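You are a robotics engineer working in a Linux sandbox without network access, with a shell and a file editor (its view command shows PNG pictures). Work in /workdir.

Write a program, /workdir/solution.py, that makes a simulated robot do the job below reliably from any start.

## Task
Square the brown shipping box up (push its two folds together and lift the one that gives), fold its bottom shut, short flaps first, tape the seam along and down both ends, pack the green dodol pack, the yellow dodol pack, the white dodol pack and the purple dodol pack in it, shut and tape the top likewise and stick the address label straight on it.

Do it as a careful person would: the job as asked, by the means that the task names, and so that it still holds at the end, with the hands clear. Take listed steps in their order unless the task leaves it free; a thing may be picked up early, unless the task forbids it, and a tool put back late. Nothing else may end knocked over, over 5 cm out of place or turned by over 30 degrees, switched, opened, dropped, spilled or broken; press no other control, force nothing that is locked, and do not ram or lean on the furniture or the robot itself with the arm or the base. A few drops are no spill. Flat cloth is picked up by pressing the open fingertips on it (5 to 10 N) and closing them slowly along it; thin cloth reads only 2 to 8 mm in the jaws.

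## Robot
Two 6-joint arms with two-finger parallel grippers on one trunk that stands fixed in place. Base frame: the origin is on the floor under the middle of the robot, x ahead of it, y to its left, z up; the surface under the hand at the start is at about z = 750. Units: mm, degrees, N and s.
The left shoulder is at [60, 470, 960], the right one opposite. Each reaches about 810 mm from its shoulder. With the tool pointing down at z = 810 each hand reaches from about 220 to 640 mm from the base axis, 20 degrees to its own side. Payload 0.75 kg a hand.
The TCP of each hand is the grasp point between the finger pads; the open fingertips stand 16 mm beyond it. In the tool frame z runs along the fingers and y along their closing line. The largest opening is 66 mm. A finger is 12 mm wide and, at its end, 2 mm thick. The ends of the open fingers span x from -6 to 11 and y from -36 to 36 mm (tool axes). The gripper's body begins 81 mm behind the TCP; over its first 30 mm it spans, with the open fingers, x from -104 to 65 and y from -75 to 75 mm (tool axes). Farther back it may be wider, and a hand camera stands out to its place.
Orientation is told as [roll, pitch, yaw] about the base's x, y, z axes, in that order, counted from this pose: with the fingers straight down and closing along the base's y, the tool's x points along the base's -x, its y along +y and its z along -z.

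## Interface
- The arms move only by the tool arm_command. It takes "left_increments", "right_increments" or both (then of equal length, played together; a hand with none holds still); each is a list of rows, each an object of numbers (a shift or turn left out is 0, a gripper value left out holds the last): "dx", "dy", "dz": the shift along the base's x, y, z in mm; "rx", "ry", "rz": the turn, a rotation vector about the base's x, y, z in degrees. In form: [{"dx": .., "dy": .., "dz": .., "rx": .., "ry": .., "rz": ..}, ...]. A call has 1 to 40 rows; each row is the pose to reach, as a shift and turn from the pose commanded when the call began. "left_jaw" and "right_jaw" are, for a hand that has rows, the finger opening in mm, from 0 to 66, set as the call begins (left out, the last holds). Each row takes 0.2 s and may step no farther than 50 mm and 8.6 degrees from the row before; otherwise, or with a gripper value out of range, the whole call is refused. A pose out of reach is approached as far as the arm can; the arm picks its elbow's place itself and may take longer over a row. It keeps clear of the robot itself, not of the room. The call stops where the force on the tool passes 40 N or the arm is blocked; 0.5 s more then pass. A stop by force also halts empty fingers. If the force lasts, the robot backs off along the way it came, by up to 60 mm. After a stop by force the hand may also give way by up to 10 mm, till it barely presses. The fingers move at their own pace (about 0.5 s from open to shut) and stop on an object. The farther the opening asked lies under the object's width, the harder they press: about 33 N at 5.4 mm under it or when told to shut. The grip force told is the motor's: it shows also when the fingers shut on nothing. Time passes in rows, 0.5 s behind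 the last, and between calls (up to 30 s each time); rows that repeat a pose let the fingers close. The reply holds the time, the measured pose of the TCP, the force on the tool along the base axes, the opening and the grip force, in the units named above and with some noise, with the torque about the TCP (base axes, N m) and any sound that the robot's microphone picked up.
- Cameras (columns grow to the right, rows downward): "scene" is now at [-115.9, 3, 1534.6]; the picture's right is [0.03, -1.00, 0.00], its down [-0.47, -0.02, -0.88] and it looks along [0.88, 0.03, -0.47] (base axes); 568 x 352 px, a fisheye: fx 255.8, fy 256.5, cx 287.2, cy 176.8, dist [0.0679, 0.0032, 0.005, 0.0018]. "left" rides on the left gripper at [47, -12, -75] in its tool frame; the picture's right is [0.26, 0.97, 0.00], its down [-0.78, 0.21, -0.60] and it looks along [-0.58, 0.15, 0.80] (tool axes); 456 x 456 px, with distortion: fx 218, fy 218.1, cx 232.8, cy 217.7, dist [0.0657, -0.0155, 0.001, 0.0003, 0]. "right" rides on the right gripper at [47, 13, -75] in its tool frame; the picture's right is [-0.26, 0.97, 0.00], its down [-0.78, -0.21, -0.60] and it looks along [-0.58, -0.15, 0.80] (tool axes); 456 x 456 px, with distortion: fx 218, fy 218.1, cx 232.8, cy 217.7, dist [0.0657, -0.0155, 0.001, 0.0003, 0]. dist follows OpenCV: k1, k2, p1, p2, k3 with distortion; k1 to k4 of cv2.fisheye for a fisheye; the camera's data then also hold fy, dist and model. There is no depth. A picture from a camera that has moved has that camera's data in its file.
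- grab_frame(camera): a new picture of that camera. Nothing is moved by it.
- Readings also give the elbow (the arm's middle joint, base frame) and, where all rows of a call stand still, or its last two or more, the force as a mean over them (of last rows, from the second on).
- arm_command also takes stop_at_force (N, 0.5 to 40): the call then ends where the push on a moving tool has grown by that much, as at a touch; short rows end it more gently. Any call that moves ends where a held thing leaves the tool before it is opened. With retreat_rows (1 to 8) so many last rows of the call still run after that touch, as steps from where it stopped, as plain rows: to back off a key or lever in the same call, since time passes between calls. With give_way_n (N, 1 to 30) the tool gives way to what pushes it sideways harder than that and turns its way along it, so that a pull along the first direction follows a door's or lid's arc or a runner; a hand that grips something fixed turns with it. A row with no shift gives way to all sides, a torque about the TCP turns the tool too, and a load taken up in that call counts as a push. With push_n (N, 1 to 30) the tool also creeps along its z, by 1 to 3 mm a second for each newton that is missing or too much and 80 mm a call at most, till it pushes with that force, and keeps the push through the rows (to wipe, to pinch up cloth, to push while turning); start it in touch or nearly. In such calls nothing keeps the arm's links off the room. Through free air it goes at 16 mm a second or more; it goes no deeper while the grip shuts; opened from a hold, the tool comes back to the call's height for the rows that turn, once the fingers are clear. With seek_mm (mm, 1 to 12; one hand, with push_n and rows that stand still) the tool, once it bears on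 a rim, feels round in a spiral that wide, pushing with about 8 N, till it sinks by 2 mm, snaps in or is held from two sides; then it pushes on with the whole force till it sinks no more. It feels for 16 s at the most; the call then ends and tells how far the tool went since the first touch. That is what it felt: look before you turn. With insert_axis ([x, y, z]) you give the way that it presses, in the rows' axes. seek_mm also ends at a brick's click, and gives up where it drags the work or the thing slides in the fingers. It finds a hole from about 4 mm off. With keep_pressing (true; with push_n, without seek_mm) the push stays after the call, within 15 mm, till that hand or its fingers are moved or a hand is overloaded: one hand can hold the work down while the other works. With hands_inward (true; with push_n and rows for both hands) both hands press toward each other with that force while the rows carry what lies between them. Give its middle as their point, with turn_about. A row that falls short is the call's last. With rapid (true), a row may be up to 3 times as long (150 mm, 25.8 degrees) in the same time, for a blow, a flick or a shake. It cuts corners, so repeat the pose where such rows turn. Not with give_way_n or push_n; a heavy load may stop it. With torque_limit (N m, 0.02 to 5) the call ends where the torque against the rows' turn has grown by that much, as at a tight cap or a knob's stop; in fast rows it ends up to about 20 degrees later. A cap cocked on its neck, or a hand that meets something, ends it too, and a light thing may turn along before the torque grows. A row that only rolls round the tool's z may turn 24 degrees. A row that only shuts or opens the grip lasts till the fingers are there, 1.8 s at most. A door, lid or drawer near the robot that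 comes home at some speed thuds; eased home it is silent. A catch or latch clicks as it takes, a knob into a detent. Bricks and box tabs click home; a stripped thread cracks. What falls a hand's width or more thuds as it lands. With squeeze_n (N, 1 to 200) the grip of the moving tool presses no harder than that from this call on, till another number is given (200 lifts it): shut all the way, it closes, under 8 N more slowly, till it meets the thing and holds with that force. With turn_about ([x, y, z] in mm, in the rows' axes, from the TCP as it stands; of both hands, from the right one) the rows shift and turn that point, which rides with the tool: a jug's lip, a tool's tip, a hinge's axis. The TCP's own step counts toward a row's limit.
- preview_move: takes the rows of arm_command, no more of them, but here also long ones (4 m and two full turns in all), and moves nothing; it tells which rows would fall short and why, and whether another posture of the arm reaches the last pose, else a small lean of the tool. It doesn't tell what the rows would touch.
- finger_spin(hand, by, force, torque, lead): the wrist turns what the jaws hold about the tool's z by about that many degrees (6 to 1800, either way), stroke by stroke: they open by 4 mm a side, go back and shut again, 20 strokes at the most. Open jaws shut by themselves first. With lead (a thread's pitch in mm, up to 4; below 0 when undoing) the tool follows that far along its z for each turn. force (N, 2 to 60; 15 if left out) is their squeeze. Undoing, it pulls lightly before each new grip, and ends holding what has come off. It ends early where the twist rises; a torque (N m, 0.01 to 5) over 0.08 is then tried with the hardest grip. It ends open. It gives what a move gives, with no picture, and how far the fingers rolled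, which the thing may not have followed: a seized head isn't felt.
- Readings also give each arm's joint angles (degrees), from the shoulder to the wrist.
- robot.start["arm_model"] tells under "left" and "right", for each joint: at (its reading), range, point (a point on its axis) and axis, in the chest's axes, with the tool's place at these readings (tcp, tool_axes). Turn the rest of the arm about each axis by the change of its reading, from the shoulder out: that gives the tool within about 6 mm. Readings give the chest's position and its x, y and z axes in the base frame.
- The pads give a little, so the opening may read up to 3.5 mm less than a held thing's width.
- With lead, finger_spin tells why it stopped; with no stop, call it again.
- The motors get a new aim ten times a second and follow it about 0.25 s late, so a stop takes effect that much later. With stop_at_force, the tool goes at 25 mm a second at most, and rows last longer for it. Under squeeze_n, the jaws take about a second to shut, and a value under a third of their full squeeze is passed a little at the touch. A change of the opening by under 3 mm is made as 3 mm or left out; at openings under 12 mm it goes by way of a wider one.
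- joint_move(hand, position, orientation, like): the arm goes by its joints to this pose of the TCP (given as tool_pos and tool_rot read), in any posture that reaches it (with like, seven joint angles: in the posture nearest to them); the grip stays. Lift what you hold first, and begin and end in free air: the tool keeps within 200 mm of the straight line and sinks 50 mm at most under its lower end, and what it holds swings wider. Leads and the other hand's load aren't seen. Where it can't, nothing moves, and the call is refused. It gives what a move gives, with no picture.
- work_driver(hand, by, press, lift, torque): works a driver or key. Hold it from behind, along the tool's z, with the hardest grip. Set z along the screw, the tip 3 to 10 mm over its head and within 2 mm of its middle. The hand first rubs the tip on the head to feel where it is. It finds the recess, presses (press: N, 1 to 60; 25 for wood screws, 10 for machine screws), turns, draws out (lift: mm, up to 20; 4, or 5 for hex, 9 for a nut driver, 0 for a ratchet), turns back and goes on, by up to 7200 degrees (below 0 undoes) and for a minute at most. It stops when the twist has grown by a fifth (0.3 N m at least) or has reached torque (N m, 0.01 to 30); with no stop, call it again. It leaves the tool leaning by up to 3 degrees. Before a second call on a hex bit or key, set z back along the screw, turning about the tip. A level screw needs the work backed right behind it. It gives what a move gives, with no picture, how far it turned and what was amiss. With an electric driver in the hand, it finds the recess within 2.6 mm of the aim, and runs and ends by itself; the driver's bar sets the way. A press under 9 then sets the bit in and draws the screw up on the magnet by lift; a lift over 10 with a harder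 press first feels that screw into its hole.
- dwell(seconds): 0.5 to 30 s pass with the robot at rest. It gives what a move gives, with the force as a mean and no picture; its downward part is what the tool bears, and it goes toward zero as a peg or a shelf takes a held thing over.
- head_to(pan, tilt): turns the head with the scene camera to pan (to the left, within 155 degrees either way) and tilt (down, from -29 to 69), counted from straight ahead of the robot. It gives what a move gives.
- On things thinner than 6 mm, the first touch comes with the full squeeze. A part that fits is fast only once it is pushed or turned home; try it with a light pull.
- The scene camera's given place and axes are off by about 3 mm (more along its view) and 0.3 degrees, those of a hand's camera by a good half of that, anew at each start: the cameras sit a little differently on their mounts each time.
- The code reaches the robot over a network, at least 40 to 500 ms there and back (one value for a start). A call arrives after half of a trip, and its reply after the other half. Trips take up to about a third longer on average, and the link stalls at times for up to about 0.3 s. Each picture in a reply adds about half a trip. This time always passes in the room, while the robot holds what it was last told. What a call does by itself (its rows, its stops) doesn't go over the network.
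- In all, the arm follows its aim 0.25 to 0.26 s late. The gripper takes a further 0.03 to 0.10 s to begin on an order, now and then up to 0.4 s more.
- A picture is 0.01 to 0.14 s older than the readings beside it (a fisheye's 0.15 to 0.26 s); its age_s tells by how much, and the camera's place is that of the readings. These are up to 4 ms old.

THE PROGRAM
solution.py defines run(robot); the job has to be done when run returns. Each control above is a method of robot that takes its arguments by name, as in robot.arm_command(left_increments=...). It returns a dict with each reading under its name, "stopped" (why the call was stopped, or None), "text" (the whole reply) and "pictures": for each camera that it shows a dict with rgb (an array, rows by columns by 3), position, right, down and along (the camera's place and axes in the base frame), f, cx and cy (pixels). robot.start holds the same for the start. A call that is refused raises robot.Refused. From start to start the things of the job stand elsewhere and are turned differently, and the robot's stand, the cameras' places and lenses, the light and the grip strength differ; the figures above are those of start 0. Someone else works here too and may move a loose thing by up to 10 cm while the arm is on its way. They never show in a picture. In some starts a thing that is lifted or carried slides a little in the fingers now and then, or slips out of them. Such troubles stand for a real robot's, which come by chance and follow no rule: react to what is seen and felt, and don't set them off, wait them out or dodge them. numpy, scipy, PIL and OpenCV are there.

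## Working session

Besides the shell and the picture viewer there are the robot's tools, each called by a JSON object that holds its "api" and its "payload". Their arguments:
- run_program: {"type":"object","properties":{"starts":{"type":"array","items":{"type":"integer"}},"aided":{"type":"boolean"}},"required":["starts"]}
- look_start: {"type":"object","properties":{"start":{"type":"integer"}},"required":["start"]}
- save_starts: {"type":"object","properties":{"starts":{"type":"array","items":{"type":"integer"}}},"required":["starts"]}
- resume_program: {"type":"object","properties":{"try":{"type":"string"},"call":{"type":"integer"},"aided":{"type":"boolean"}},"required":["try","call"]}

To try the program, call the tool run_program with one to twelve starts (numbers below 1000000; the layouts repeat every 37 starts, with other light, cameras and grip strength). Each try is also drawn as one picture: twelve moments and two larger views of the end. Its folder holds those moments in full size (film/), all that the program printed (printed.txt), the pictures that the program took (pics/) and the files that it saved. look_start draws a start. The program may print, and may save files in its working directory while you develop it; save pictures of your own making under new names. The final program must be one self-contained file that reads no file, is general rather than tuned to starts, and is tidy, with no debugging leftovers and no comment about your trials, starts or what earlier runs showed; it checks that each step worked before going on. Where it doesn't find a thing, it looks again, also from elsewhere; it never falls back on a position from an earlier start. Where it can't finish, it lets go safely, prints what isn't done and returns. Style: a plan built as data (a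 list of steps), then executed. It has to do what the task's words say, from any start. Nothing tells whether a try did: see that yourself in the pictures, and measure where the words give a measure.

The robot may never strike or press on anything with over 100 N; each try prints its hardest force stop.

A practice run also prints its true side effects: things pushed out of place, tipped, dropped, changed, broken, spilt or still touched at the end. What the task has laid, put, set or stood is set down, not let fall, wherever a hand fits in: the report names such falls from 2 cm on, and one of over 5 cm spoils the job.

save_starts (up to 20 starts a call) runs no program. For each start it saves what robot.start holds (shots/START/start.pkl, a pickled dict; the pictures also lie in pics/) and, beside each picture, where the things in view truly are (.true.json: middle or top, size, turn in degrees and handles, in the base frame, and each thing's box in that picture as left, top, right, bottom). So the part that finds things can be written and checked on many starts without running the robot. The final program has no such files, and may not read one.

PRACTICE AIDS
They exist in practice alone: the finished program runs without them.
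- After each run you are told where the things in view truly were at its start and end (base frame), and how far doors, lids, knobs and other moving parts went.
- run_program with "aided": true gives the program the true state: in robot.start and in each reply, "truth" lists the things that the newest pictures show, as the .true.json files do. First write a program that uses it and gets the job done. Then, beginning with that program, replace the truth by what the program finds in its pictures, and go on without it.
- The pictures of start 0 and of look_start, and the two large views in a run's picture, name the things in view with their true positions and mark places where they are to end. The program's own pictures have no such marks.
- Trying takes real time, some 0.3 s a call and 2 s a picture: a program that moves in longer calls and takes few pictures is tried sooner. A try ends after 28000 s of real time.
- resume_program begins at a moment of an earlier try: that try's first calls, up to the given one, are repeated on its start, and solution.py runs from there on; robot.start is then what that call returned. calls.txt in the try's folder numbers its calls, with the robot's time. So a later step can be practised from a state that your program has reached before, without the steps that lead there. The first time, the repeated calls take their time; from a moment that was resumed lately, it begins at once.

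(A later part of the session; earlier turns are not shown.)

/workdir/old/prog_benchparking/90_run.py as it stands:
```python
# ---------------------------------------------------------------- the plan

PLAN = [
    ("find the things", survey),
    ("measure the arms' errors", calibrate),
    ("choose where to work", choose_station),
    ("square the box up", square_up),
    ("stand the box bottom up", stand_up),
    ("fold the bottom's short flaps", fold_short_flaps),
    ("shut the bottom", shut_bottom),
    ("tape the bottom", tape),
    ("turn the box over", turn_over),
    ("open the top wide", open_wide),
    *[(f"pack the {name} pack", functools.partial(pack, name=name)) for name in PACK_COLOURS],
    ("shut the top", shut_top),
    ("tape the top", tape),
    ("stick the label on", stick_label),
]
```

```bash
cd /workdir && cat prog/40_view.py
```

```text
# ---------------------------------------------------------------- pictures

BENCH_RGB = vec(95, 135, 168)
# Hue, its tolerance, and the ranges of saturation and brightness, once the bench's blue is made BENCH_RGB.
COLOURS = {"bench": (-127, 35, (0.2, 9), (25, 999)), "card": (60, 28, (0.1, 0.85), (35, 999)),
           "tape": (58, 18, (0.3, 9), (20, 999)), "red": (26, 18, (0.35, 9), (25, 999)),
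           "green": (148, 40, (0.25, 9), (25, 999)), "yellow": (86, 17, (0.26, 9), (45, 999)),
           "purple": (-56, 35, (0.25, 9), (25, 999)), "white": (0, 999, (-9, 0.26), (135, 999)),
           "slate": (0, 999, (-9, 0.27), (-99, 128)), "black": (0, 999, (-9, 0.3), (-99, 85)),
           "deck": (0, 999, (-9, 0.27), (-99, 165))}


def between(values, low, high, soft):
    return np.clip(np.minimum(values - low, high - values) / soft + 0.5, 0, 1)


def sample(image, pixels):
    """The image's values between its pixels."""
    flat = np.clip(pixels, -9, 9999).reshape(-1, 2).astype(np.float32)
    grid = np.resize(flat, (len(flat) // 1000 + 1, 1000, 2))
    values = cv2.remap(image, grid[..., 0], grid[..., 1], cv2.INTER_LINEAR, borderMode=cv2.BORDER_REPLICATE)
    return values.reshape((-1,) + image.shape[2:])[:len(flat)].reshape(pixels.shape[:-1] + image.shape[2:])


class View:
    """A picture with the lens and the pose (camera to base) it was taken with."""

    def __init__(self, picture, gains=np.ones(3)):
        axes = np.column_stack([picture["right"], picture["down"], picture["along"]])
        self.T = pose(Rotation.from_matrix(axes).as_matrix(), picture["position"])
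        self.f, self.c = vec(picture["f"], picture["fy"]), vec(picture["cx"], picture["cy"])
        self.dist, self.fisheye = np.asarray(picture["dist"], float), picture["model"] == "fisheye"
        rgb = cv2.GaussianBlur(np.asarray(picture["rgb"], np.float32), (0, 0), 0.6)
        blue = rgb[(rgb[..., 2] > 1.35 * rgb[..., 0]) & (rgb[..., 1] > 1.15 * rgb[..., 0]) & (rgb[..., 2] > 60)]
        self.gains = BENCH_RGB / np.median(blue, 0) if len(blue) > 6000 else gains
        self.rgb = rgb * self.gains.astype(np.float32)
        # What is overexposed has no colour of its own.
        burnt = np.clip((rgb.min(-1, keepdims=True) - 215) / 30, 0, 1)
        r, g, b = np.moveaxis(self.rgb * (1 - burnt) + 255 * burnt, -1, 0)
        self.brightness = (r + g + b) / 3
        self.hue = np.degrees(np.arctan2((r + g) / 2 - b, r - g))
        self.saturation = np.hypot((r + g) / 2 - b, r - g) / (self.brightness + 15)
        self.hidden = np.zeros(r.shape, np.float32)
        self.maps = {}

    @property
    def eye(self):
        return self.T[:3, 3]

    def likeness(self, colour):
        """For each pixel, from 0 to 1: does it have this colour?"""
        if colour not in self.maps:
            hue, tolerance, saturation, brightness = COLOURS[colour]
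            self.maps[colour] = (between(wrap(self.hue - hue), -tolerance, tolerance, 12)
                                 * between(self.saturation, *saturation, 0.12)
                                 * between(self.brightness, *brightness, 30))
        return self.maps[colour]

    def project(self, points):
        """Where points show; far outside the picture if they are behind the camera."""
        x, y, z = np.moveaxis(apply(inv(self.T), points), -1, 0)
        k = self.dist
        if self.fisheye:
            r = np.hypot(x, y) + 1e-9
            t = np.arctan2(r, z)
            s = t * (1 + k[0] * t ** 2 + k[1] * t ** 4 + k[2] * t ** 6 + k[3] * t ** 8) / r
            u, v = x * s, y * s
        else:
            x, y = x / np.maximum(z, 1e-3), y / np.maximum(z, 1e-3)
            r2 = np.minimum(x * x + y * y, 3.0)
            s = 1 + k[0] * r2 + k[1] * r2 ** 2 + k[4] * r2 ** 3
            u = x * s + 2 * k[2] * x * y + k[3] * (r2 + 2 * x * x)
            v = y * s + k[2] * (r2 + 2 * y * y) + 2 * k[3] * x * y
        return np.stack([u, v], -1) * self.f + self.c

    def rays(self, pixels):
        """Unit directions, in the base frame, that these pixels look along."""
        K = np.array([[self.f[0], 0, self.c[0]], [0, self.f[1], self.c[1]], [0, 0, 1]])
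        undistort = cv2.fisheye.undistortPoints if self.fisheye else cv2.undistortPoints
        xy = undistort(np.reshape(pixels, (-1, 1, 2)).astype(float), K, self.dist).reshape(-1, 2)
        d = np.c_[xy, np.ones(len(xy))] @ self.T[:3, :3].T
        return d / np.linalg.norm(d, axis=1, keepdims=True)

    def shows(self, pixels, border=3):
        """Whether these pixels are in the picture and free of the robot."""
        size = np.array(self.hidden.shape[::-1])
        return ((pixels >= border) & (pixels < size - 1 - border)).all(-1) & (sample(self.hidden, pixels) < 0.5)

    def covered(self, solids):
        """A coarse mask of the part of the picture that these solids cover."""
        rows, columns = self.hidden.shape
        grid = np.stack(np.meshgrid(np.arange(1.5, columns, 4), np.arange(1.5, rows, 4)), -1)
        mask = np.isfinite(solids.hits(self.eye, self.rays(grid))).any(1).reshape(grid.shape[:2])
        return cv2.resize(mask.astype(np.float32), (columns, rows), interpolation=cv2.INTER_LINEAR)


def tape_shows(view, lid, points):
    """Whether, at all these points in the lid's frame, a strip stands out from the card on both sides of it."""
    across = np.add.outer((0, -40, 40), range(-6, 7, 2))[..., None] * Y
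    pixels = view.project(apply(lid, points[:, None, None] + across))
    colours = np.ma.array(np.log(sample(view.rgb, pixels) + 5), mask=np.repeat(~view.shows(pixels)[..., None], 3, -1))
    strip, *flanks = np.moveaxis(np.ma.median(colours, axis=2), 1, 0)
    change = np.ma.array([strip - flank for flank in flanks])
    contrast = ((change - 0.6 * change.mean(-1, keepdims=True)) ** 2).sum(-1).min(0) ** 0.5
    return bool((contrast.filled(0) > 0.065).all())


def share_of(view, colour, points):
    """What part of these points, as far as they show, has this colour."""
    pixels = view.project(points)
    shown = view.shows(pixels)
    return sample(view.likeness(colour), pixels)[shown].sum() / max(shown.sum(), len(points) / 4)


def camera_pose(arm, eye, target, roll):
    """The tool pose whose camera stands at `eye` and has `target` in the part of its picture free of the fingers."""
    z = unit(target - eye)
    y = unit(cross(z, cross(unit(target - arm.shoulder + 150 * UP), z) + 0.3 * cross(UP, z)))
    R = np.column_stack([cross(y, z), y, z]) @ rot(UP, roll) @ rot(X, -20)
    return pose(R, eye) @ inv(CAMERA_IN_TOOL[arm.hand])


# ---------------------------------------------------------------- finding known shapes in pictures

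def search(view, solids, middle, radius, yaws, known, room):
    """Level poses near `middle` in which a thing explains the picture's colours, with their scores, the best first.

    `known` masks what other things cover.
    """
    points = solids.points(40)
    height, size = points[:, 2].mean(), np.linalg.norm(points - UP * points[:, 2].mean(), axis=1).max()
    pitch, ground = max(2.5, size / 32, radius / 140), "deck" if middle[2] > DECK_Z - 1 else "bench"

    def grid(half):
        steps = np.arange(-math.ceil(half / pitch), math.ceil(half / pitch) + 1) * pitch
        return np.stack(np.meshgrid(middle[0] + steps, middle[1] + steps, middle[2] + height, indexing="ij"), -1)[:, :, 0]

    plane, patch = grid(radius + 1.5 * size), grid(1.5 * size)
    pixels = view.project(plane)
    free = view.shows(pixels) * (1 - sample(known, pixels))
    colours = [colour for colour in dict.fromkeys(solids.colours) if colour in COLOURS]
    maps = {c: ((sample(view.likeness(c), pixels) - 0.35) * free).astype(np.float32) for c in colours + [ground]}
    scores = []
    for yaw in yaws:
        depth = solids.at(level(*middle, yaw)).hits(view.eye, (patch - view.eye).reshape(-1, 3))
        seen = np.where(np.isfinite(depth.min(1)), np.array(solids.colours)[depth.argmin(1)], "")
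        seen = seen.reshape(patch.shape[:2])
        inside = (seen != "").astype(np.float32)
        ring = cv2.dilate(inside, np.ones((7, 7))) - inside
        inside, ring = inside / inside.sum(), ring / ring.sum()
        scores.append(cv2.filter2D(maps[ground], -1, 0.4 * ring - inside) + sum(
            cv2.filter2D(maps[c], -1, inside * (seen == c) - 0.6 * ring / len(colours)) for c in colours))
    score, turn = np.max(scores, 0), np.argmax(scores, 0)
    allowed = np.linalg.norm(plane[..., :2] - middle[:2], axis=-1) <= radius
    allowed[allowed] = np.abs(room.distance(plane[allowed] - height * UP)) < 12
    found = []
    while allowed.any() and len(found) < 5:
        best = np.unravel_index(np.argmax(np.where(allowed, score, -9)), score.shape)
        found.append((score[best], level(*plane[best][:2], middle[2], yaws[turn[best]])))
        allowed &= np.linalg.norm(plane - plane[best], axis=-1) > size
    return found


def edge_samples(solids, view):
    """Places along all edges, a few pixels apart: which solid, where on it, and the way the edge runs."""
    index, local, run = [], [], []
    for i, size in enumerate(solids.sizes):
        pitch = max(2.0, norm(solids.middles[i] - view.eye) / view.f[0] * (2.0 if view.fisheye else 6.0))
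        lines = [(axis, np.insert(signs, axis, 0.0)) for axis in range(3)
                 for signs in itertools.product((-1.0, 1.0), repeat=2)]
        if solids.rounds[i]:
            eye = (view.eye - solids.middles[i]) @ solids.axes[i]
            grazing = [atan(eye[1], eye[0]) + s * acos(size[0] / math.hypot(eye[0], eye[1])) for s in (-1, 1)]
            lines = [(2, vec(cos(a), sin(a), 0)) for a in grazing]
            a = np.linspace(0, 2 * math.pi, math.ceil(2 * math.pi * size[0] / pitch), endpoint=False)
            for end in (-1, 1):
                local.append(np.c_[np.cos(a), np.sin(a), np.full(len(a), end)])
                run.append(np.c_[-np.sin(a), np.cos(a), 0 * a])
        for axis, centre in lines:
            count = int(2 * size[axis] / pitch)
            local.append(centre + np.outer((np.arange(count) + 0.5) / max(count, 1) * 2 - 1, np.eye(3)[axis]))
            run.append(np.tile(np.eye(3)[axis], (count, 1)))
        index += [i] * (sum(map(len, local)) - len(index))
    return np.array(index), np.concatenate(local), np.einsum("nij,nj->ni", solids.axes[index], np.concatenate(run))


def outline(view, solids, others):
    """The edge samples at which the picture should change colour, their outward normals and both colours."""
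    index, local, run = edge_samples(solids, view)
    points = solids.place(index, local)
    pixels = view.project(points)
    normals = (view.project(points + run) - pixels) @ ((0, -1), (1, 0))
    normals /= np.linalg.norm(normals, axis=1, keepdims=True) + 1e-9
    keep = view.shows(pixels + 3 * normals) & view.shows(pixels - 3 * normals)
    index, local, points, pixels, normals = (a[keep] for a in (index, local, points, pixels, normals))
    if not len(index):
        return index, local, pixels, normals, index, index
    scene = solids + others
    names = np.array(scene.colours + ["other"])
    depth = scene.hits(view.eye, view.rays(pixels + normals * vec(-2.5, -0.2, 0, 0.2, 2.5)[:, None, None]))
    depth = np.c_[depth, np.full(len(depth), 1e6)].reshape(5, len(index), -1)
    first = names[depth.argmin(-1)]
    own = np.array(solids.colours)[index]
    keep = ((first[0] == first[1]) & (first[3] == first[4]) & ((first[1] == own) != (first[3] == own))
            & (depth[2].min(-1) > np.linalg.norm(points - view.eye, axis=1) - 3))
    flipped = first[3] == own
    normals[flipped] *= -1
    return tuple(a[keep] for a in (index, local, pixels, normals, own, np.where(flipped, first[1], first[3])))


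def match_edges(view, pixels, normals, inner, outer, reach):
    """How far along each normal the expected change of colour lies, and how clear it is (0 where there is none)."""
    steps = np.arange(-reach - 3, reach + 3.1, 0.5)
    lines = pixels[:, None] + normals[:, None] * steps[:, None]
    rgb = sample(view.rgb, lines)
    slope = np.linalg.norm(rgb[:, 2:] - rgb[:, :-2], axis=-1)[:, 4:-4]
    inside, outside = np.zeros(lines.shape[:2]), np.zeros(lines.shape[:2])
    for own, beyond in set(zip(inner, outer)):
        if own in COLOURS and beyond != "robot":
            rows = (inner == own) & (outer == beyond)
            inside[rows] = sample(view.likeness(own), lines[rows])
            outside[rows] = sample(view.likeness(beyond), lines[rows]) if beyond in COLOURS else 0.5 - inside[rows] / 2
            if beyond in ("bench", "deck"):
                inside[rows] = np.maximum(inside[rows], 0.4 - outside[rows])
    fit = (inside[:, :-12] + inside[:, 2:-10]) * (outside[:, 10:-2] + outside[:, 12:]) / 4 * view.shows(lines[:, 6:-6])
    before, at, after = slope[:, :-2], slope[:, 1:-1], slope[:, 2:]
    clarity = fit * (at >= before) * (at > after) * at / (at + 12) * (at > 5)
    rows, best = np.arange(len(pixels)), (clarity * (1 - 0.4 * np.abs(steps[6:-6]) / reach)).argmax(1)
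    peak = (before - after)[rows, best] / np.minimum((before - 2 * at + after)[rows, best], -1e-6) / 4
    return steps[6:-6][best] + np.clip(peak, -0.25, 0.25), clarity[rows, best]


def fit_edges(views, model, guess, spread, others, reaches=(6, 3, 1.5), cameras=None, first=None):
    """Fits the numbers of `model` to the pictures; `cameras` may set the views' poses from them too.

    Gives the numbers and, for each view, how many edge samples it should show and how many of them fit.
    """
    numbers, spread = np.array(guess if first is None else first, float), np.array(spread, float)

    def build(numbers):
        if cameras:
            cameras(numbers)
        return model(numbers)

    for reach in reaches:
        solids, matches = build(numbers), []
        for view in views:
            index, local, pixels, normals, inner, outer = outline(view, solids, others)
            shift, clarity = match_edges(view, pixels, normals, inner, outer, reach)
            telling = np.isin(inner, list(COLOURS)) & np.isin(outer, list(COLOURS))
            matches.append((view, index, local, pixels + normals * shift[:, None], normals, clarity, telling))

        def misses(numbers):
            solids = build(numbers)
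            return [((view.project(solids.place(index, local)) - target) * normals).sum(1)
                    for view, index, local, target, normals, _, _ in matches]

        clarity = np.concatenate([match[5] for match in matches])
        miss = np.concatenate(misses(numbers))
        slopes = np.array([np.concatenate(misses(numbers + 0.05 * e)) - miss for e in np.eye(len(numbers))]).T / 0.05
        change = np.zeros(len(numbers))
        for scale in np.geomspace(reach, max(0.4, reach / 4), 6):
            weights = 4 * clarity * (clarity > 0.08) / (1 + ((miss + slopes @ change) / scale) ** 2) ** 1.5
            change = -np.linalg.solve(slopes.T * weights @ slopes + np.diag(spread ** -2.0),
                                      slopes.T @ (weights * miss) + (numbers - guess) / spread ** 2)
        numbers = numbers + change
    return numbers, np.array([(match[6].sum(), ((np.abs(miss) < 1) & (match[5] > 0.08) & match[6]).sum())
                              for match, miss in zip(matches, misses(numbers))])


def colour_match(view, solids, others):
    """What part of a thing, as far as it shows, has the colours that it should have."""
    inside = np.array(list(itertools.product((-0.7, -0.25, 0.25, 0.7), repeat=3)))
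    points = solids.place(np.arange(len(solids.sizes)).repeat(len(inside)), np.tile(inside, (len(solids.sizes), 1)))
    pixels, first = view.project(points), (solids + others).hits(view.eye, points - view.eye).argmin(1)
    seen = np.array(solids.colours + [""] * len(others.colours))[first]
    shown = view.shows(pixels) & np.isin(seen, list(COLOURS))
    return sum(sample(view.likeness(c), pixels)[shown & (seen == c)].sum() for c in set(seen[shown])) / max(shown.sum(), 8)


def slid(T, numbers):
    """A pose turned about the upright and shifted on the bench."""
    return pose(rot(UP, numbers[2]) @ T[:3, :3], T[:3, 3] + (numbers[0], numbers[1], 0))


def locate(views, shaped, loose, area, yaws, things, room):
    """How well and where a thing shows in the first view, refined in all of them; a score of 0 if it does not show.

    `shaped` gives its solids from the changes of its creases, which are as uncertain as `loose` says.
    """
    view, solids, found = views[0], shaped(0 * loose), [(0.0, None, None)]
    known, rough = view.covered(things), []
    for score, T in search(view, solids, *area, yaws, known, room):
        if score > 0.2:
            rough += search(view, solids, T[:3, 3], 25, yaw_of(T) + np.arange(-12, 13, 3), known, room)[:1]
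    for score, T in rough:
        stayed = norm(T[:3, 3] - area[0]) < 20
        if score > (0.65 if len(loose) and not stayed else 0.33):
            spread = np.r_[10, 10, 10, loose]
            numbers, counts = fit_edges(views, lambda p: shaped(p[3:]).at(slid(T, p)), 0 * spread, spread, things + room,
                                        (6, 6, 4, 2, 1.5) if len(loose) else (4, 2, 1.5) if view.fisheye else (9, 4, 2))
            expected, fitting = counts.sum(0)
            T, change = slid(T, numbers), numbers[3:]
            if fitting >= max(12, 0.4 * expected) and (stayed or colour_match(view, shaped(change).at(T), things) > 0.45):
                found.append((score + fitting / expected, T, change))
    return max(found, key=lambda option: option[0])
```

```bash
cd /workdir && cat prog/50_world.py prog/90_run.py
```

```text
# ---------------------------------------------------------------- what the robot knows of the bench

WHOLE_BENCH, WHOLE_DECK, BENCH_DEPTH = (vec(490, -150, BENCH_Z), 560.0), (vec(0, 0, DECK_Z), 360.0), 460.0
MAP_PITCH = 3.0
BENCH_MAP = np.stack(np.meshgrid(np.arange(180, 740, MAP_PITCH), np.arange(-750, 500, MAP_PITCH), BENCH_Z,
                                 indexing="ij"), -1)[:, :, 0]
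HEAD = {"pan": -12, "tilt": 52}
YAWS = dict({colour: np.arange(0, 180, 15) for colour in PACK_COLOURS},
            feeder=np.arange(-60, 61, 12), gun=np.arange(-180, 180, 12))


class World(Body):
    """The robot with its cameras, and where it last saw the things."""

    def __init__(self, robot):
        super().__init__(robot)
        start = {camera: View(picture) for camera, picture in robot.start["pictures"].items()}
        self.gains = {camera: view.gains for camera, view in start.items()}
        self.in_tool = {hand: inv(self[hand].read_T) @ start[hand].T for hand in SIDE}
        self.head_mount = np.eye(4)
        self.box, self.box_may_be, self.places, self.homes, self.shapes = None, [], {}, {}, dict(SHAPES)
        self.attempt = 0
        self.near_edge, self.bare, self.bench, self.walls, self.station = None, None, BENCH, STAND, None

    @property
    def room(self):
        return self.walls + self.bench

    @property
    def bounds(self):
        """The room for work in which the fingertips may touch the bench."""
        return self.walls + BENCH.grown(-12)

    def look(self, camera):
        view = View(self.robot.grab_frame(camera=camera)["pictures"][camera], self.gains[camera])
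        self.gains[camera], view.camera, view.given = view.gains, camera, view.T
        if camera in SIDE:
            view.read_q = self[camera].solve_reading(view.given @ inv(self.in_tool[camera]), self[camera].read_q)
        self.place_camera(view)
        view.hidden = (view.covered(self["left"].solids() + self["right"].solids()) > 0.1).astype(np.float32)
        return view

    def place_camera(self, view):
        if view.camera in SIDE:
            arm = self[view.camera]
            view.T = arm.tool(view.read_q + arm.offsets) @ self.in_tool[arm.hand] @ arm.mount
        else:
            view.T = view.given @ self.head_mount

    def things(self, *but):
        """The solids of all things that stand on the bench, but for the named ones."""
        solids = self.box.solids() if self.box and "box" not in but else NOTHING
        for name, place in self.places.items():
            if name not in but + (self["left"].holds, self["right"].holds):
                solids = solids + self.shapes[name].at(place)
        return solids

    def go_to(self, hand, goal):
        arm, other = self[hand], self[OTHER[hand]]
        if arm.clearance([goal], arm.points(), other.solids()) < 6:
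            if other.push.any() or other.holds:
                raise Failed("the hands are in each other's way")
            self.rest(other.hand)
        self.travel(hand, goal, self.things() + self.room)

    def rest(self, *hands):
        for hand in hands:
            if np.abs(self[hand].aim_q - REST).max() > 5:
                self.go_to(hand, REST)

    def viewpoint(self, hand, target, distance, side=None):
        """The nearest posture from which a hand's camera looks down on a point; from that side, if one is given."""
        arm, found = self[hand], []
        tilts, side = ((25, 40, 55), arm.shoulder - target) if side is None else ((42, 52, 32), side)
        obstacles = self.things() + self.room + self[OTHER[hand]].solids()
        for tilt, aside, roll in itertools.product(tilts, (0, -25, 25, -50, 50), (0, 60, -60, 120, -120, 180)):
            eye = target + lean(atan(side[1], side[0]) + aside, 180 - tilt) * distance
            for q in arm.postures(camera_pose(arm, eye, target, roll)):
                if joint_margin(q) > 6 and arm.clearance([q], arm.points(), obstacles) > 26:
                    found.append((15 * tilts.index(tilt) + abs(aside) / 2 + np.abs(q - arm.q).sum() / 8, q))
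        if not found:
            raise Failed(f"the {hand} camera cannot get a view of {target.round()}")
        return min(found, key=lambda pair: pair[0])[1]

    def look_at(self, hand, *where):
        self.go_to(hand, self.viewpoint(hand, *where))
        return self.look(hand)

    def viewings(self, near, views):
        """The given pictures; then one with the free arms out of the way; then one from a hand."""
        yield views or [self.look("scene")]
        free = [hand for hand in SIDE if not self[hand].push.any()]
        self.rest(*free)
        yield [self.look("scene")]
        for hand in sorted(free, key=lambda h: norm(self[h].shoulder - near))[:1]:
            yield [self.look_at(hand, near, 380)]

    def seek(self, name, guesses, views):
        """Finds a thing near its last place, else anywhere. A guess is a shape, its looseness, last place and yaws.

        Gives the number of the guess that fits best, the place and the changes of its creases.
        """
        last = guesses[0][2]
        anywhere = [WHOLE_BENCH] + [WHOLE_DECK] * (name in PACK_COLOURS)
        areas = anywhere if last is None else [None]
        for views in self.viewings(WHOLE_BENCH[0] if last is None else last[:3, 3], views):
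            for area in areas:
                found = [locate(views, shaped, loose, area or (place[:3, 3], 130.0), yaws, self.things(name), self.room)
                         for shaped, loose, place, yaws in guesses]
                best = int(np.argmax([score for score, *_ in found]))
                if found[best][0]:
                    return best, *found[best][1:]
            areas = [None] * (last is not None) + anywhere
        raise Failed(f"cannot find the {name}")

    def find(self, name, *views):
        guess = (lambda _: self.shapes[name], np.zeros(0), self.places.get(name), YAWS[name])
        self.places[name] = self.seek(name, [guess], views)[1]

    def find_box(self, *views, like=()):
        """Finds the box as it was last, or like one of the given ones, and measures its loose creases."""
        boxes = list(like) or [self.box]
        guesses = [(lambda change, box=box: box.bent(change).shape(), box.looseness, box.place,
                    np.arange(-45, 46, 9) + (-90 if box.place is None else yaw_of(box.place))) for box in boxes]
        best, place, change = self.seek("box", guesses, views)
        self.box = boxes[best].bent(change).but(place=place)
        return self.box

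    def find_in_hand(self, hand, *views):
        """Measures how a held thing has slid and pivoted between the fingers."""
        arm = self[hand]
        numbers, counts = fit_edges(views, lambda p: arm.held.at(arm.T @ small_move(p)), np.zeros(6),
                                    (1.5, 8, 1.5, 5, 1, 5), self.things() + self.room, (16, 8, 4, 2))
        expected, fitting = counts.sum(0)
        if fitting < max(10, 0.3 * expected):
            raise Failed(f"cannot see how the {arm.holds} lies in the hand")
        arm.hold(arm.holds, small_move(numbers) @ arm.in_hand)

    def handy(self, paths, opening, name):
        """A hand that has room and reach for one of these paths."""
        for needed, hand in itertools.product((15, 4), ("right", "left")):
            if self[hand].best_path(paths, hand_points(opening), self.things(name) + self.bounds, needed):
                return hand
        raise Failed(f"neither hand has room and reach at the {name}")

    def approach(self, hand, paths, opening=None, but="box", also=NOTHING):
        """Takes a hand to the start of the best path, unless it is near there; gives the path and whether it moved."""
        arm = self[hand]
        points = hand_points(arm.opening if opening is None else opening)
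        found = arm.best_path(paths, points, self.things(but) + self.bounds + also, 1)
        if not found:
            raise Failed(f"the {hand} hand has no room or no reach at the {but}")
        path, q = found
        if opening is not None and abs(arm.opening - opening) > 2:
            self.grip(hand, opening)
        far = gap(arm.aim, arm.tool(q))[0] > 18 or np.abs(q - arm.aim_q).max() > 25
        if far:
            self.go_to(hand, q)
        return path, far

    def place_of(self, name):
        return self.box.place if name == "box" else self.places[name]

    def reach(self, name, paths_for, openings):
        """Approaches a thing with one or both hands and looks again from there, till it stays where it was."""
        stayed = False
        for looks in range(5):
            found = {hand: self.approach(hand, paths_for(hand), opening, name) for hand, opening in openings.items()}
            if stayed or looks and not any(far for _, far in found.values()):
                return {hand: path for hand, (path, _) in found.items()}
            before, views = self.place_of(name), [self.look(hand) for hand in openings]
            if name == "box":
                self.find_box(self.look("scene"), *views)
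            else:
                self.find(name, *views)
            stayed = looks and np.less(gap(before, self.place_of(name)), (8, 4)).all()
        raise Failed(f"cannot keep track of the {name}")

    def find_bench(self, view):
        """Maps where the bench is bare, or bears one of the known things, and finds its near edge."""
        known = cv2.dilate(view.covered(self.things()), np.ones((5, 5)))
        blue, known = (sample(image, view.project(BENCH_MAP)) > 0.5 for image in (view.likeness("bench"), known))
        if blue.mean() < 0.1:
            raise Failed("cannot see the bench")
        x, y = BENCH_MAP[..., 0], BENCH_MAP[..., 1]
        self.near_edge, left_edge = x[blue.mean(1) > 0.25].min(), y[:, blue.mean(0) > 0.2].max()
        bare = cv2.medianBlur(np.uint8(blue | known), 5) * (x > self.near_edge) * (y < left_edge)
        self.bare = cv2.distanceTransform(bare, cv2.DIST_L2, 5) * MAP_PITCH
        self.bench = block("bench", (self.near_edge, -1500, 700), (1200, left_edge, BENCH_Z))
        self.walls = STAND + block("wall", (self.near_edge + BENCH_DEPTH, -1500, 700), (1200, 900, 1100))

    def bare_round(self, points):
        """How far round each point the bench is free of unknown things."""
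        return sample(self.bare, (points - BENCH_MAP[0, 0])[..., 1::-1] / MAP_PITCH)


def survey(world):
    """Takes the arms out of the way and finds all things."""
    world.call("head_to", **HEAD)
    for hand in SIDE:
        world.swing(hand, world[hand].q)
        world.travel(hand, REST, world.room + block("unknown", (220, -900, 700), (800, 600, 840)))
    view = world.look("scene")
    world.find_bench(view)
    world.find_box(view, like=[Box("lying", None, square=2.0)])
    for name in ("feeder", "gun", "green", "purple", "yellow", "white"):
        world.find(name, view)


def calibration_postures(world, arm, count):
    """Postures as unlike each other as can be from which a hand's camera sees the flat box."""
    rng, found, target = np.random.default_rng(1), [], world.box.place[:3, 3]
    obstacles, points = world.things() + world.room, hand_points(WIDE_OPEN)
    for _ in range(1500):
        eye = rng.uniform((200, -120, 950), (600, 420, 1200)) * (1, SIDE[arm.hand], 1)
        if 290 < norm(eye - target) < 600 and unit(eye - target)[2] > 0.5:
            found += [q for q in arm.postures(camera_pose(arm, eye, target, rng.uniform(-180, 180)))[:1]
                      if joint_margin(q) > 8 and q[4] > 20 and abs(q[3]) < 110
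                      and arm.clearance([q], points, obstacles) > 55]
    chosen = found[:1]
    while 0 < len(chosen) < count:
        chosen.append(max(found, key=lambda q: min(norm((q - c) * (2, 2, 2, 1, 1.5, 0.5)) for c in chosen)))
    return sorted(chosen, key=lambda q: q[5])


def fit_calibration(world, views):
    """Fits the arms' errors, the cameras' mounts and the things' places to the outlines in all pictures."""
    shapes = [world.box.shape()] + [world.shapes[name] for name in world.places]
    places = [world.box.place] + list(world.places.values())
    arm_spread = [1, 1, 1, 1.5, 1.5, 1.5] + [2.5] * 3 + [0.17, 0.17, 0.17, 1.7, 1.7, 3.5]
    spread = np.r_[0.3, 0.3, 0.3, 3, 3, 6, arm_spread * 2, [10, 10, 2] * len(places)]

    def cameras(numbers):
        world.head_mount = small_move(numbers[:6])
        for arm, own in zip(world.arms.values(), numbers[6:36].reshape(2, -1)):
            arm.adjust(own[:6], own[6:9], small_move(own[9:]))
        for view in views:
            world.place_camera(view)

    def moved(numbers):
        return [slid(place, own) for place, own in zip(places, numbers[36:].reshape(-1, 3))]

    def model(numbers):
        return sum((shape.at(place) for shape, place in zip(shapes, moved(numbers))), NOTHING)

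    numbers, _ = fit_edges(views, lambda p: shapes[0].at(moved(p)[0]), np.zeros(39), spread[:39],
                           world.things("box") + world.bench, (40, 20, 10, 5), cameras)
    numbers, counts = fit_edges(views, model, np.zeros(len(spread)), spread, world.bench, (6, 3, 1.5), cameras,
                                np.r_[numbers, np.tile(numbers[36:], len(places) - 1)])
    world.box.place, *others = moved(numbers)
    world.places = dict(zip(world.places, others))
    return counts[:, 1] / np.maximum(counts[:, 0], 1)


def calibrate(world):
    """Measures how far the arms and cameras truly lie from their readings."""
    world.rest(*SIDE)
    views = [world.look("scene")]
    world.find_box(*views)
    for hand in SIDE:
        for q in calibration_postures(world, world[hand], 8):
            world.go_to(hand, q)
            views.append(world.look(hand))
        world.rest(hand)
    views.append(world.look("scene"))
    fits = fit_calibration(world, views)
    if np.sort(fits)[2] < 0.5 or min(fits[0], fits[-1]) < 0.6:
        raise Failed("the pictures of the flat box do not agree")
    world.find_bench(views[-1])


# ---------------------------------------------------------------- the plan

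# Each step is a task and its actions. A step that goes wrong is begun anew, from what the cameras then show.
PLAN = [
    ("find the things", survey),
    ("measure the arms' errors", calibrate, choose_station),
    ("put the packs aside", put_aside),
    ("square the box up", loosen, square_up),
    ("stand the box bottom up", stand_up),
    ("fold the bottom's short flaps", fold_short_flaps),
    ("shut and tape the bottom", shut_long_flaps, tape, check_tape),
    ("turn the box over", turn_over),
    ("open the top wide", open_wide),
    *[(f"pack the {name} pack", functools.partial(pack, name=name)) for name in PACK_COLOURS],
    ("shut and tape the top", shut_top, tape, check_tape),
    ("lay the label on the lid", take_label, lay_label),
    ("press the label down", press_label),
]
ATTEMPTS = 5


def carry_out(world, task, actions):
    """Tries a step till it has worked; tells whether it has."""
    world.box_may_be = []
    for attempt in range(ATTEMPTS):
        try:
            world.attempt = attempt
            if attempt:
                take_stock(world)
            for action in actions:
                action(world)
            return True
        except Failed as trouble:
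            print(f"Trying to {task}: {trouble}.")
    return False


def run(robot):
    world = World(robot)
    for number, (task, *actions) in enumerate(PLAN):
        if not carry_out(world, task, actions):
            with contextlib.suppress(Failed):
                let_go(world)
            print("Not done:", "; ".join(task for task, *_ in PLAN[number:]))
            return
    print("The box is packed, taped and labelled.")
```

```bash
cd /workdir && cat prog/60_paths.py
```

```text
# ---------------------------------------------------------------- the hands' paths
# Where there is a choice, a list of paths is given.

def sliding(place, goal, spots, force, leans=((0, 0), (20, -90), (20, 90), (30, -40), (30, 40))):
    """Two fingertips press on a thing at one of these spots and draw it over the bench."""
    paths = []
    for spot, (tilt, bearing), side in itertools.product(spots, leans, (1, -1)):
        start = touching(tool_axes(lean(bearing, tilt), side * lean(bearing + 90, 90)), apply(place, spot), TIP)
        way = [blend(place, goal, t) @ inv(place) @ start for t in (0.1, 0.4, 0.7, 1)]
        push = 2 * unit(way[-1][:3, 3] - start[:3, 3] + 1e-6) - force * UP
        paths.append(dict(come=[raised(start, 45), raised(start, 6)], press=[(start, push * UP)],
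                          draw=[(T, push) for T in way], leave=[way[-1], raised(way[-1], 45)]))
    return paths


def steering(place, goal, hand):
    """To turn the flat box, each hand presses on its own end of it."""
    s = SIDE[hand]
    return sliding(place, goal, [(-s * x, y, 11) for x, y in ((140, 0), (140, -70), (100, -30))], 9,
                   [(tilt, -s * bearing) for tilt, bearing in ((0, 90), (20, 90), (33, 60))])


def folds(angle, tip):
    """The left and the right fold of the lying box that is opened by `angle` and has its left fold tipped up."""
    half = (LENGTH * cos(tip) + WIDTH * cos(angle - tip)) / 2
    return vec(-half, 0, BOARD + LENGTH * sin(tip)), vec(half, 0, BOARD + WIDTH * sin(angle - tip))


def loosening(box, hand, opening, higher=0.0):
    """A fingertip pushes on each fold of the flat box, and the right fold, which gives, is lifted.

    Only a push at the height of the creases has leverage; `opening` sets that height for the finger off the bench.
    """
    s = SIDE[hand]

    def path(turn, side):
        def at(angle, force=0.0, off=0.0, down=0.0, lift=0.0):
            left, right = folds(angle, 0)
            inward = s * unit(right - left)
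            fold = (left if s > 0 else right) - X * (left[0] + (LENGTH + WIDTH) / 2)
            if angle < 3 or s > 0:
                fold[2] = (opening + 4) * sin(32)
            R = tool_axes(lean(90 - 90 * s + turn, 32), -side * lean(90 - 90 * s + turn, 90))
            T = touching(R, fold - s * off * X + (lift + higher) * UP, TIP - side * (opening / 2 + 2) * Y)
            return box.place @ T, box.place[:3, :3] @ (force * inward - (down + 2 * (force > 0 < s)) * UP)

        lift = [at(angle, np.interp(angle, (10, 35), (9, 4))) for angle in (6, 12, 20, 30, 40, 48)]
        return dict(come=[at(2, off=14, lift=50), at(2, off=14, lift=12)],
                    push=[at(2, off=12, lift=3), at(2, off=3, lift=3), at(2, off=1.5, down=1), at(2, 9, down=1)], lift=lift,
                    lower=lift[::-1] + [at(2, 4), at(2), at(2, off=14, lift=5), at(2, off=14, lift=50)],
                    leave=[at(40, 2), at(30), at(24, off=12), at(24, off=25, lift=50)])

    return [path(turn, side) for turn in (0, -15, 15) for side in (1, -1)]


def squaring(box, shift, hand):
    """The hands push the two folds together and lift them, well past square, as the creases spring back.

    Meanwhile the box goes to the left by `shift`.
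    """
    def path(turn, flatter, camera_in):
        def at(angle, tip, squeeze, share=1.0, lift=0.0):
            left, right = folds(angle, tip)
            slack = (unit(right - left) if squeeze >= 0 else X) * (min(angle / 23, 3) - squeeze)
            if hand == "left":
                tilt = np.interp(angle, (0, 70, 112, 140), (30, 45, 45, 38 + flatter))
                T = touching(tool_axes(lean(turn, tilt), -lean(turn, 90)), left + UP - slack, (3, -3, 12))
            else:
                tilt = np.interp(angle, (0, 70, 112, 140), (12, -3, -3, 20)) + flatter + 6 * (not camera_in)
                T = touching(tool_axes(lean(180, tilt), Y if camera_in else -Y), right + 2.5 * UP + slack,
                             (14.5 if camera_in else -9, 0, 5))
            return box.place @ shifted(T, (-share * shift, 0, lift))

        start = box.square
        overbend = [at(angle, angle - 86, 8) for angle in np.linspace(112, 142, 5)]
        return dict(come=[at(start, 0, -12, 0, 60), at(start, 0, -12, 0, 15)],
                    grip=[at(start, 0, -12, 0), at(start, 0, 8, 0)],
                    lift=[at(start + t * (112 - start), 26 * t, 8, t) for t in np.linspace(0, 1, 13)[1:]],
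                    overbend=overbend, ease=overbend[::-1] + [at(102, 13, 4), at(94, 4, 0)],
                    leave=[at(94, 2, -20), at(94, 2, -25, lift=60)])

    if hand == "left":
        return [path(turn, flatter, True) for turn in (0, -15, 15) for flatter in (0, 12)]
    return [path(0, flatter, camera_in) for camera_in in (True, False) for flatter in (0, 12)]


def standing_up(box, goal):
    """The upper bottom flap of the lying box is pinched, and the box swung up to stand on its top flaps."""
    half = HALF_HEIGHT[0] + FLAP
    hinge = pose(None, (WIDTH / 2 * cos(box.square), -HALF_HEIGHT[0], WIDTH / 2 * sin(box.square) + BOARD / 2))

    def carried(pitch, share, lift):
        height = half * sin(pitch) + (WIDTH / 2 + BOARD) * cos(pitch) + lift
        return raised(blend(box.place, goal, share), height) @ pose(rot(X, -pitch)) @ hinge

    paths = []
    for bend, slant, side in itertools.product((0, 10), (24, 10, 35), (1, -1)):
        hold = pose(tool_axes(lean(90 + slant, 90), side * UP), (0, 22 - FLAP, 0))
        grasp = raised(box.place, box.frame[2, 3]) @ hinge @ pose(rot(X, -bend)) @ hold
        end = carried(90, 1, 0) @ hold
        paths.append(dict(come=[pitched(grasp, apply(grasp, TIP) - 55 * box.place[:3, 1], 10)], grasp=[grasp],
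                          lift=[raised(grasp, 30)],
                          carry=[carried(90 * t, t, 30) @ hold for t in np.linspace(0, 1, 8)[1:]], put=[end],
                          leave=[raised(end, 55)]))
    return paths


def on_flap(wall, angle, radius, sideways=0.0):
    """In the lid's frame: a point on the outside of an upper flap, and the direction that pushes the flap shut."""
    out = OUTWARD[wall]
    hinge = out * (WIDTH, LENGTH)[wall % 2] / 2 + UP * (HALF_HEIGHT[wall] - HALF_HEIGHT[0] - BOARD)
    face = out * cos(angle) + UP * sin(angle)
    return hinge + radius * (UP * cos(angle) - out * sin(angle)) + BOARD * face + sideways * (X, Y)[wall % 2], -face


def turning(box, goal):
    """A long flap of the standing box is pinched, and the box lifted a little and set down anew."""
    paths = []
    for wall, slant, side, half_turn in itertools.product((RIGHT, LEFT), (0, 20, -20), (1, -1), (0, 180)):
        point, inward = on_flap(wall, box.flaps[wall], FLAP - 16)
        down = cross(X, inward) * np.sign(cross(inward, X)[2])
        grasp = box.lid @ pose(tool_axes(down * cos(slant) + X * sin(slant), side * inward), point + inward * BOARD / 2)
        hold, end = inv(box.place) @ grasp, goal @ pose(rot(UP, half_turn))
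        if abs(wrap(yaw_of(end) - yaw_of(box.place))) < 120:
            paths.append(dict(come=[raised(grasp, 60)], grasp=[grasp], lift=[raised(grasp, 20)],
                              carry=[raised(blend(box.place, end, t) @ hold, 20) for t in (0.25, 0.5, 0.75, 1)],
                              put=[end @ hold], leave=[raised(end @ hold, 55)]))
    return paths


def folding(box, wall, angle, radius, tilt, force=0.0, off=0.0, sideways=0.0, camera_out=True):
    """Fingertips side by side push on a flap, leaning toward the box's middle by `tilt`."""
    point, inward = on_flap(wall, angle, radius, sideways)
    R = tool_axes(-OUTWARD[wall] * sin(tilt) - UP * cos(tilt), cross(OUTWARD[wall], UP) * (1 if camera_out else -1))
    return box.lid @ touching(R, point - inward * (off + 7.5 * abs(R[:, 0] @ inward)), TIP), box.lid[:3, :3] @ inward * force


OVERBENDING_OPENING = 50.0


def overbending(box, hand):
    """A short flap of the empty box is bent far in, so that it stays level afterwards.

    The hand fits between the long flaps best when it leans aside, and pushes with its lower fingertip.
    """
    wall = NEAR if hand == "left" else FAR

    def at(angle, force=0.0, off=0.0):
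        tilt = np.interp(angle, (0, 70, 90, 130, 152), (50, 30, 25, 15, 10 if hand == "left" else 4))
        R = rot(X, 27) @ tool_axes(lean(0, SIDE[hand] * tilt), Y)
        point, inward = on_flap(wall, angle, 55, 15)
        T = touching(R, point - inward * (off + 7.5 * abs(R[:, 0] @ inward)), TIP - Y * OVERBENDING_OPENING / 2)
        return box.lid @ T, box.lid[:3, :3] @ inward * force

    start = min(box.flaps[wall], 0) - 5
    return [dict(come=[raised(at(start, off=25)[0], 50), at(start, off=25)],
                 fold=[at(a, a / 32) for a in np.linspace(start, 155, 12)],
                 leave=[at(130, off=3), at(110, off=6), at(85, off=10), raised(at(85, off=10)[0], 110)])]


def pressing(box, hand, point, tilt, turn=0.0, roll=0.0, finger=0, force=0.0, camera_out=True):
    """Open fingertips press on the lid; `finger` is 1 to place the far one at the point, 0 for their middle."""
    s, side = SIDE[hand], 1 if camera_out else -1
    R = rot(UP, turn) @ rot(Y, roll) @ tool_axes(lean(-90 * s, tilt), side * s * X)
    return box.lid @ touching(R, point, TIP + side * vec(7.5, 34 * s * finger, 0)), -force * UP


def straddling(box, tilt=35, turn=62, roll=0, force=0.0, height=0.0):
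    """The left hand with its far fingertip on the left flap; turned by 62 degrees it has one on each flap."""
    return pressing(box, "left", (-11, 31, height), tilt, turn, roll, 1, force)


def holding_seam(box):
    """The left hand holds both long flaps down, makes way for the gun, and then steadies the box behind it."""
    def behind(height, force=0.0):
        return pressing(box, "left", (45, 8, height), 50, 25, force=force)

    return dict(over=[straddling(box, height=50), straddling(box, height=10)],
                hold=[straddling(box, force=26 if box.stance == "upright" else 17)],
                leave=[straddling(box), straddling(box, height=15), pressing(box, "left", (10, 90, 40), 50, 30)],
                steady=[behind(25), behind(0), behind(0, 20)], free=[behind(0), behind(30), behind(70)])


def shutting_long(box, hand):
    """A long flap is pushed shut. While the right hand holds its flap, the left one swings a finger over the seam."""
    wall = LEFT if hand == "left" else RIGHT
    start, packed = min(box.flaps[wall], 0), box.stance == "upright"

    def path(first_tilt, last_tilt, holding_tilt, camera_out):
        def at(angle, off=0.0):
            return folding(box, wall, angle, np.interp(angle, (35, 80), (66 if packed else 50, 55)),
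                           np.interp(angle, (0, 90), (first_tilt, last_tilt)), max(angle, 0) * (off == 0) / 8.5,
                           off, np.interp(angle, (50, 90), (0 if packed else -45, -45)), camera_out)

        legs = dict(come=[raised(at(start, 25)[0], 60), at(start, 25)], fold=[at(a) for a in np.linspace(start, 90, 9)])
        if hand == "left":
            return dict(legs, swing=[straddling(box, *turned, 7) for turned in ((45, 0, 8), (40, 30, 10), (35, 60, 10))],
                        hold=holding_seam(box)["hold"])
        hold = pressing(box, hand, (-45, -38 if holding_tilt > 50 else -48, 0), holding_tilt, force=12, camera_out=camera_out)
        return dict(legs, hold=[hold], leave=[hold[0], backed(raised(hold[0], 6), 10), backed(raised(hold[0], 30), 70)])

    options = [path(60, 45, 55, True), path(45, 45, 48, True)]
    return options + ([path(42, 38, 40, False)] if hand == "right" else [])


def shutting_short(box, hand):
    """The short flaps of the packed box: the right hand folds the far one, then holds both under its fingertips."""
    def near_path(last_tilt):
        def near(angle, force=0.0, off=0.0):
            return folding(box, NEAR, angle, 55, np.interp(angle, (50, 100), (48, last_tilt)), force, off, 25, False)

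        start = min(box.flaps[NEAR], 0)
        return dict(come=[raised(near(start, off=25)[0], 60), near(start, off=25)],
                    fold=[near(a, a / 15) for a in np.linspace(start, 100, 8)],
                    leave=[near(90, off=10), near(60, off=30), raised(near(0, off=25)[0], 60)])

    def far_path(turn):
        def far(angle, radius=58, force=0.0, off=0.0):
            point, inward = on_flap(FAR, angle, radius, -50 + 33 * sin(turn))
            return (box.lid @ touching(tool_axes(-UP, lean(turn, 90)), point - inward * off, TIP + 33 * Y),
                    box.lid[:3, :3] @ inward * force)

        start = min(box.flaps[FAR], 0)
        return dict(come=[raised(far(start, off=17)[0], 60), far(start, off=17)],
                    fold=[far(a, force=a / 13) for a in np.linspace(start, 90, 8)], span=[far(90, 77, 10, -2.5)],
                    press=[far(90, 77, 20, -11)], leave=[far(90, 77, off=7), far(90, 77, off=105)])

    return [near_path(tilt) for tilt in (48, 42)] if hand == "left" else [far_path(turn) for turn in (0, 8, 15)]


def flaring(box, hand):
    """The long flaps are bent outward from within, to make room for the hand."""
    s = SIDE[hand]

    def path(turn):
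        def at(across, height):
            R = rot(UP, turn) @ tool_axes(lean(-90 * s, 20), -s * X)
            return box.lid @ touching(R, (-45, s * (across - 20 * abs(sin(turn))), height), (0, 0, 16))

        return dict(come=[at(55, 115)], enter=[at(50, 95), at(50, 53)], bend=[at(80, 43), at(103, 29)],
                    leave=[at(70, 67), at(80, 120)])

    return [path(turn) for turn in (0, 10, -10, 20, -20)]


def flipping(box, landing, hand):
    """Two opposite corners are clasped between open fingers, and the box is rolled over about that diagonal."""
    s, corner = SIDE[hand], vec(LENGTH / 2 + BOARD, -WIDTH / 2 - BOARD, 0)
    diagonal, bearing = unit(corner), 45 - 90 * s

    def at(frame, pitch, off=0.0, force=0.0):
        inward = lean(bearing, 90)
        R = tool_axes(lean(bearing, 90 - pitch), cross(inward, UP))
        depth = WIDE_OPEN / 2 - off - 7.5 * abs(sin(pitch))
        return frame @ touching(R, inward * depth - s * corner, TIP), frame[:3, :3] @ diagonal * s * force

    def aloft(roll, height, yaw=-50):
        return level(392, -50, height, yaw) @ pose(rot(diagonal, roll))

    start = raised(box.middle, -17)
    end = raised(Box("upright", landing).middle, 18) @ pose(rot(X, 180))
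    return [dict(come=[at(raised(start, 70), pitch, 55), at(start, pitch, 55), at(start, pitch, 12)],
                 clasp=[at(start, pitch), at(start, pitch, force=9)], lift=[at(raised(start, 48), pitch, force=9)],
                 rise=[at(aloft(0, 960, -47), pitch, force=9), at(aloft(0, 1010), 0, force=9)],
                 roll=[at(aloft(roll, 1010), 0, force=9) for roll in range(15, 181, 15)],
                 lower=[at(raised(blend(aloft(180, end[2, 3]), end, 0.5), 100), -40, force=9),
                        at(raised(end, 20), -45, force=9)],
                 put=[at(raised(end, -4), -45, force=9)],
                 leave=[at(end, -45), at(end, -45, 50), at(raised(end, 120), -45, 60)]) for pitch in (45, 55, 30)]


# The gun's handle is gripped with the hand leaning toward the roll, so that the handle's end bears on the hand.
GUN_GRASP = pose(tool_axes(lean(0, 40), -Y), (-45, -18, 25))


def taking_gun(place):
    return [dict(come=[raised(T, 75)], grasp=[T], lift=[raised(T, 25), raised(T, 75)])
            for askew in (0, 5, -5, 10, -10) for T in [place @ pose(rot(UP, askew) @ GUN_GRASP[:3, :3], GUN_GRASP[:3, 3])]]


def putting_gun(place, in_hand):
    return [dict(come=[raised(T, 75)], lower=[raised(T, 25)], put=[raised(T, -3)], leave=[raised(T, 75)])
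            for turn in (0, 5, -5, 10, -10) for T in [slid(place, (0, 0, turn)) @ inv(in_hand)]]


def taping(box, gun):
    """The roller goes up the far wall, along the seam and down the near wall; `gun` is its pose in the hand.

    It rounds each edge without pushing, or the soft arm would hook it there.
    """
    def at(x, z, tilt, push=(0, 0), y=0):
        R = rot(Y, -tilt) @ np.column_stack([-UP, X, -Y])
        return box.lid @ touching(R, (x, y, z), ROLLER) @ inv(gun), box.lid[:3, :3] @ vec(push[0], 0, push[1])

    radius = 10.0
    wall = LENGTH / 2 + BOARD + radius
    return dict(come=[at(150, 40, 0, y=-130), at(150, -20, 0), at(145, -30, 0), at(wall + 6, -30, 0)],
                start=[at(wall, -30, 0)] + [at(wall, z, 0, (-5.5, 0)) for z in range(-30, -55, -3)],
                up=[at(wall, -14, 0, (-5.5, 0)), at(wall, -10, 0, (-2, 0)), at(wall + 2, -6, 0), at(wall + 2, 8, 0),
                    at(wall - 2, 20, 0), at(103, 20, 0)],
                begin=[at(103, radius, 0)] + [at(103, radius, 0, (0, -8))] * 2 + [at(35, radius, 10, (0, -8))],
                along=[at(-40, radius, 36, (0, -9)), at(-80, radius, 46, (0, -9))],
                over=[at(-113, radius, 54, (0, -9)), at(-121, 7, 56, (0, -5)), at(-wall - 3, -3, 62), at(-wall, -4, 70),
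                      at(-wall, -4, 70, (7, 0)), at(-wall, -18, 70, (7, 0))],
                end=[at(-wall, z, 70, (7, 0)) for z in range(-21, -46, -3)] + [at(-wall, -42, 70, (f, 0)) for f in (1, 8)],
                cut=[at(-wall, -33, 55, (4, 0))] + [at(-wall - 2, -34, tilt, (5, 0)) for tilt in (41, 38, 35, 32)],
                off=[at(-wall - 4, -34, 40), at(-150, -34, 40)],
                leave=[at(-160, 20, 20, y=-30), at(-160, 60, 20, y=-160)])


def bracing(hold, path):
    """A hand that presses on the box leans against the sideways pushes of another hand's path."""
    T, push = hold
    return {leg: [(T, push - 0.7 * pushing(place)[1] * (1, 1, 0)) for place in places] for leg, places in path.items()}


def pack_grasp(tilt, ahead):
    """The tool in the frame of a pack that it grips across its width."""
    return pose(tool_axes(lean(0, tilt), Y), (ahead, 0, 30))


def taking_pack(place, grasp):
    return [dict(come=[backed(T, 70)], grasp=[T], lift=[raised(T, 12), backed(raised(T, 25), 40)])
            for half_turn in (0, 180) for T in [place @ pose(rot(UP, half_turn)) @ grasp]]


def putting_pack(place, grasp):
    return [dict(come=[backed(raised(T, 25), 40)], enter=[raised(T, 12)], put=[raised(T, -2)], leave=[backed(T, 70)])
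            for half_turn in (0, 180) for T in [place @ pose(rot(UP, half_turn)) @ grasp]]


# Where the packs go in the box: along the seam, the layer, and how the hand leans and grips for that place.
SLOTS = dict(zip(PACK_COLOURS, ((58, 0, 25, -15), (-35, 0, 10, 15), (58, 1, 25, -15), (-35, 1, 10, 15))))


def slot_place(box, name):
    return box.middle @ pose(None, (SLOTS[name][0], 0, SLOTS[name][1] * PACK_SIZE[2] - HALF_HEIGHT[1] + 1.5))


def packing(box, name, grasp):
    """A held pack is lowered into its place between the flaps."""
    end = slot_place(box, name) @ grasp
    over = box.lid @ pose(tool_axes(lean(0, 25), Y), (-35, 0, 130))
    way = [blend(over, end, 0.5)] if SLOTS[name][0] > 0 else [raised(end, box.lid[2, 3] + 60 - end[2, 3])]
    return [dict(come=[over], enter=way + [backed(end, 12)], put=[raised(end, -2)],
                 leave=[backed(end, 12)] + way + [over])]


LABEL_SPOT, LABEL_DABS = pose(None, (0, 36, 0)), (30, 12, -6, -22, -38, 40)
LABEL_DROOP = pose(None, (-33, 0, 0)) @ pose(rot(Y, 8)) @ pose(None, (33, 0, 0))


def label_grasp(slant, side):
    """The tool in the frame of the label that it pinches by its near end."""
    return touching(tool_axes(lean(slant, 90), side * UP), (-33, 0, 0), TIP)


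def pitched(T, point, pitch):
    """A tool pose pointed down by `pitch` more, with its fingertips at `point`."""
    return touching(rot(cross(UP, T[:3, 2]), pitch) @ T[:3, :3], point, TIP)


def taking_label(feeder, grasp):
    """The label is pinched where it stands out from the feeder, and peeled off."""
    T = feeder @ LABEL_ON_FEEDER @ grasp
    tip, ahead = apply(T, TIP), T[:3, 2]
    return dict(come=[pitched(T, tip - 52 * ahead + 18 * UP, 20)], grasp=[pitched(T, tip, 20)],
                peel=[pitched(T, tip + 25 * UP, 10), pitched(T, tip - 22 * ahead + 90 * UP, 10)])


def laying_label(box, grasp):
    """The label is laid on the lid, its far end first."""
    T = box.lid @ LABEL_SPOT @ grasp
    tip, ahead = apply(T, TIP), T[:3, 2]

    def at(forward, height, pitch=27):
        return pitched(T, tip + forward * ahead + height * UP, pitch)

    return dict(come=[at(15, 95, 30), at(15, 60, 30)], lay=[at(15, 44, 30), at(7, 28, 28), at(2, 14), at(0, 5)],
                ease=[at(0, 9)], leave=[at(-22, 9)], away=[at(-65, 45)])


def dabbing(label, spots):
    """Two fingertips press the label down at these places along it."""
    def path(R):
        def at(x, height, force=0.0):
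            return label @ touching(R, (x, 0, height), TIP), -force * UP

        return dict(come=[at(spots[0], 60)], press=[at(spots[0], 10), at(spots[0], 0), at(spots[0], 0, 8)],
                    dab=[place for x in spots for place in (at(x, 10), at(x, 0), at(x, 0, 8), at(x, 0, 8), at(x, 10))],
                    leave=[at(spots[-1], 60)])

    return [path(tool_axes(lean(bearing, tilt), side * lean(bearing + 90, 90)))
            for tilt, bearing in ((0, 0), (20, 90), (20, -90), (35, 90), (35, -90)) for side in (1, -1)]
```

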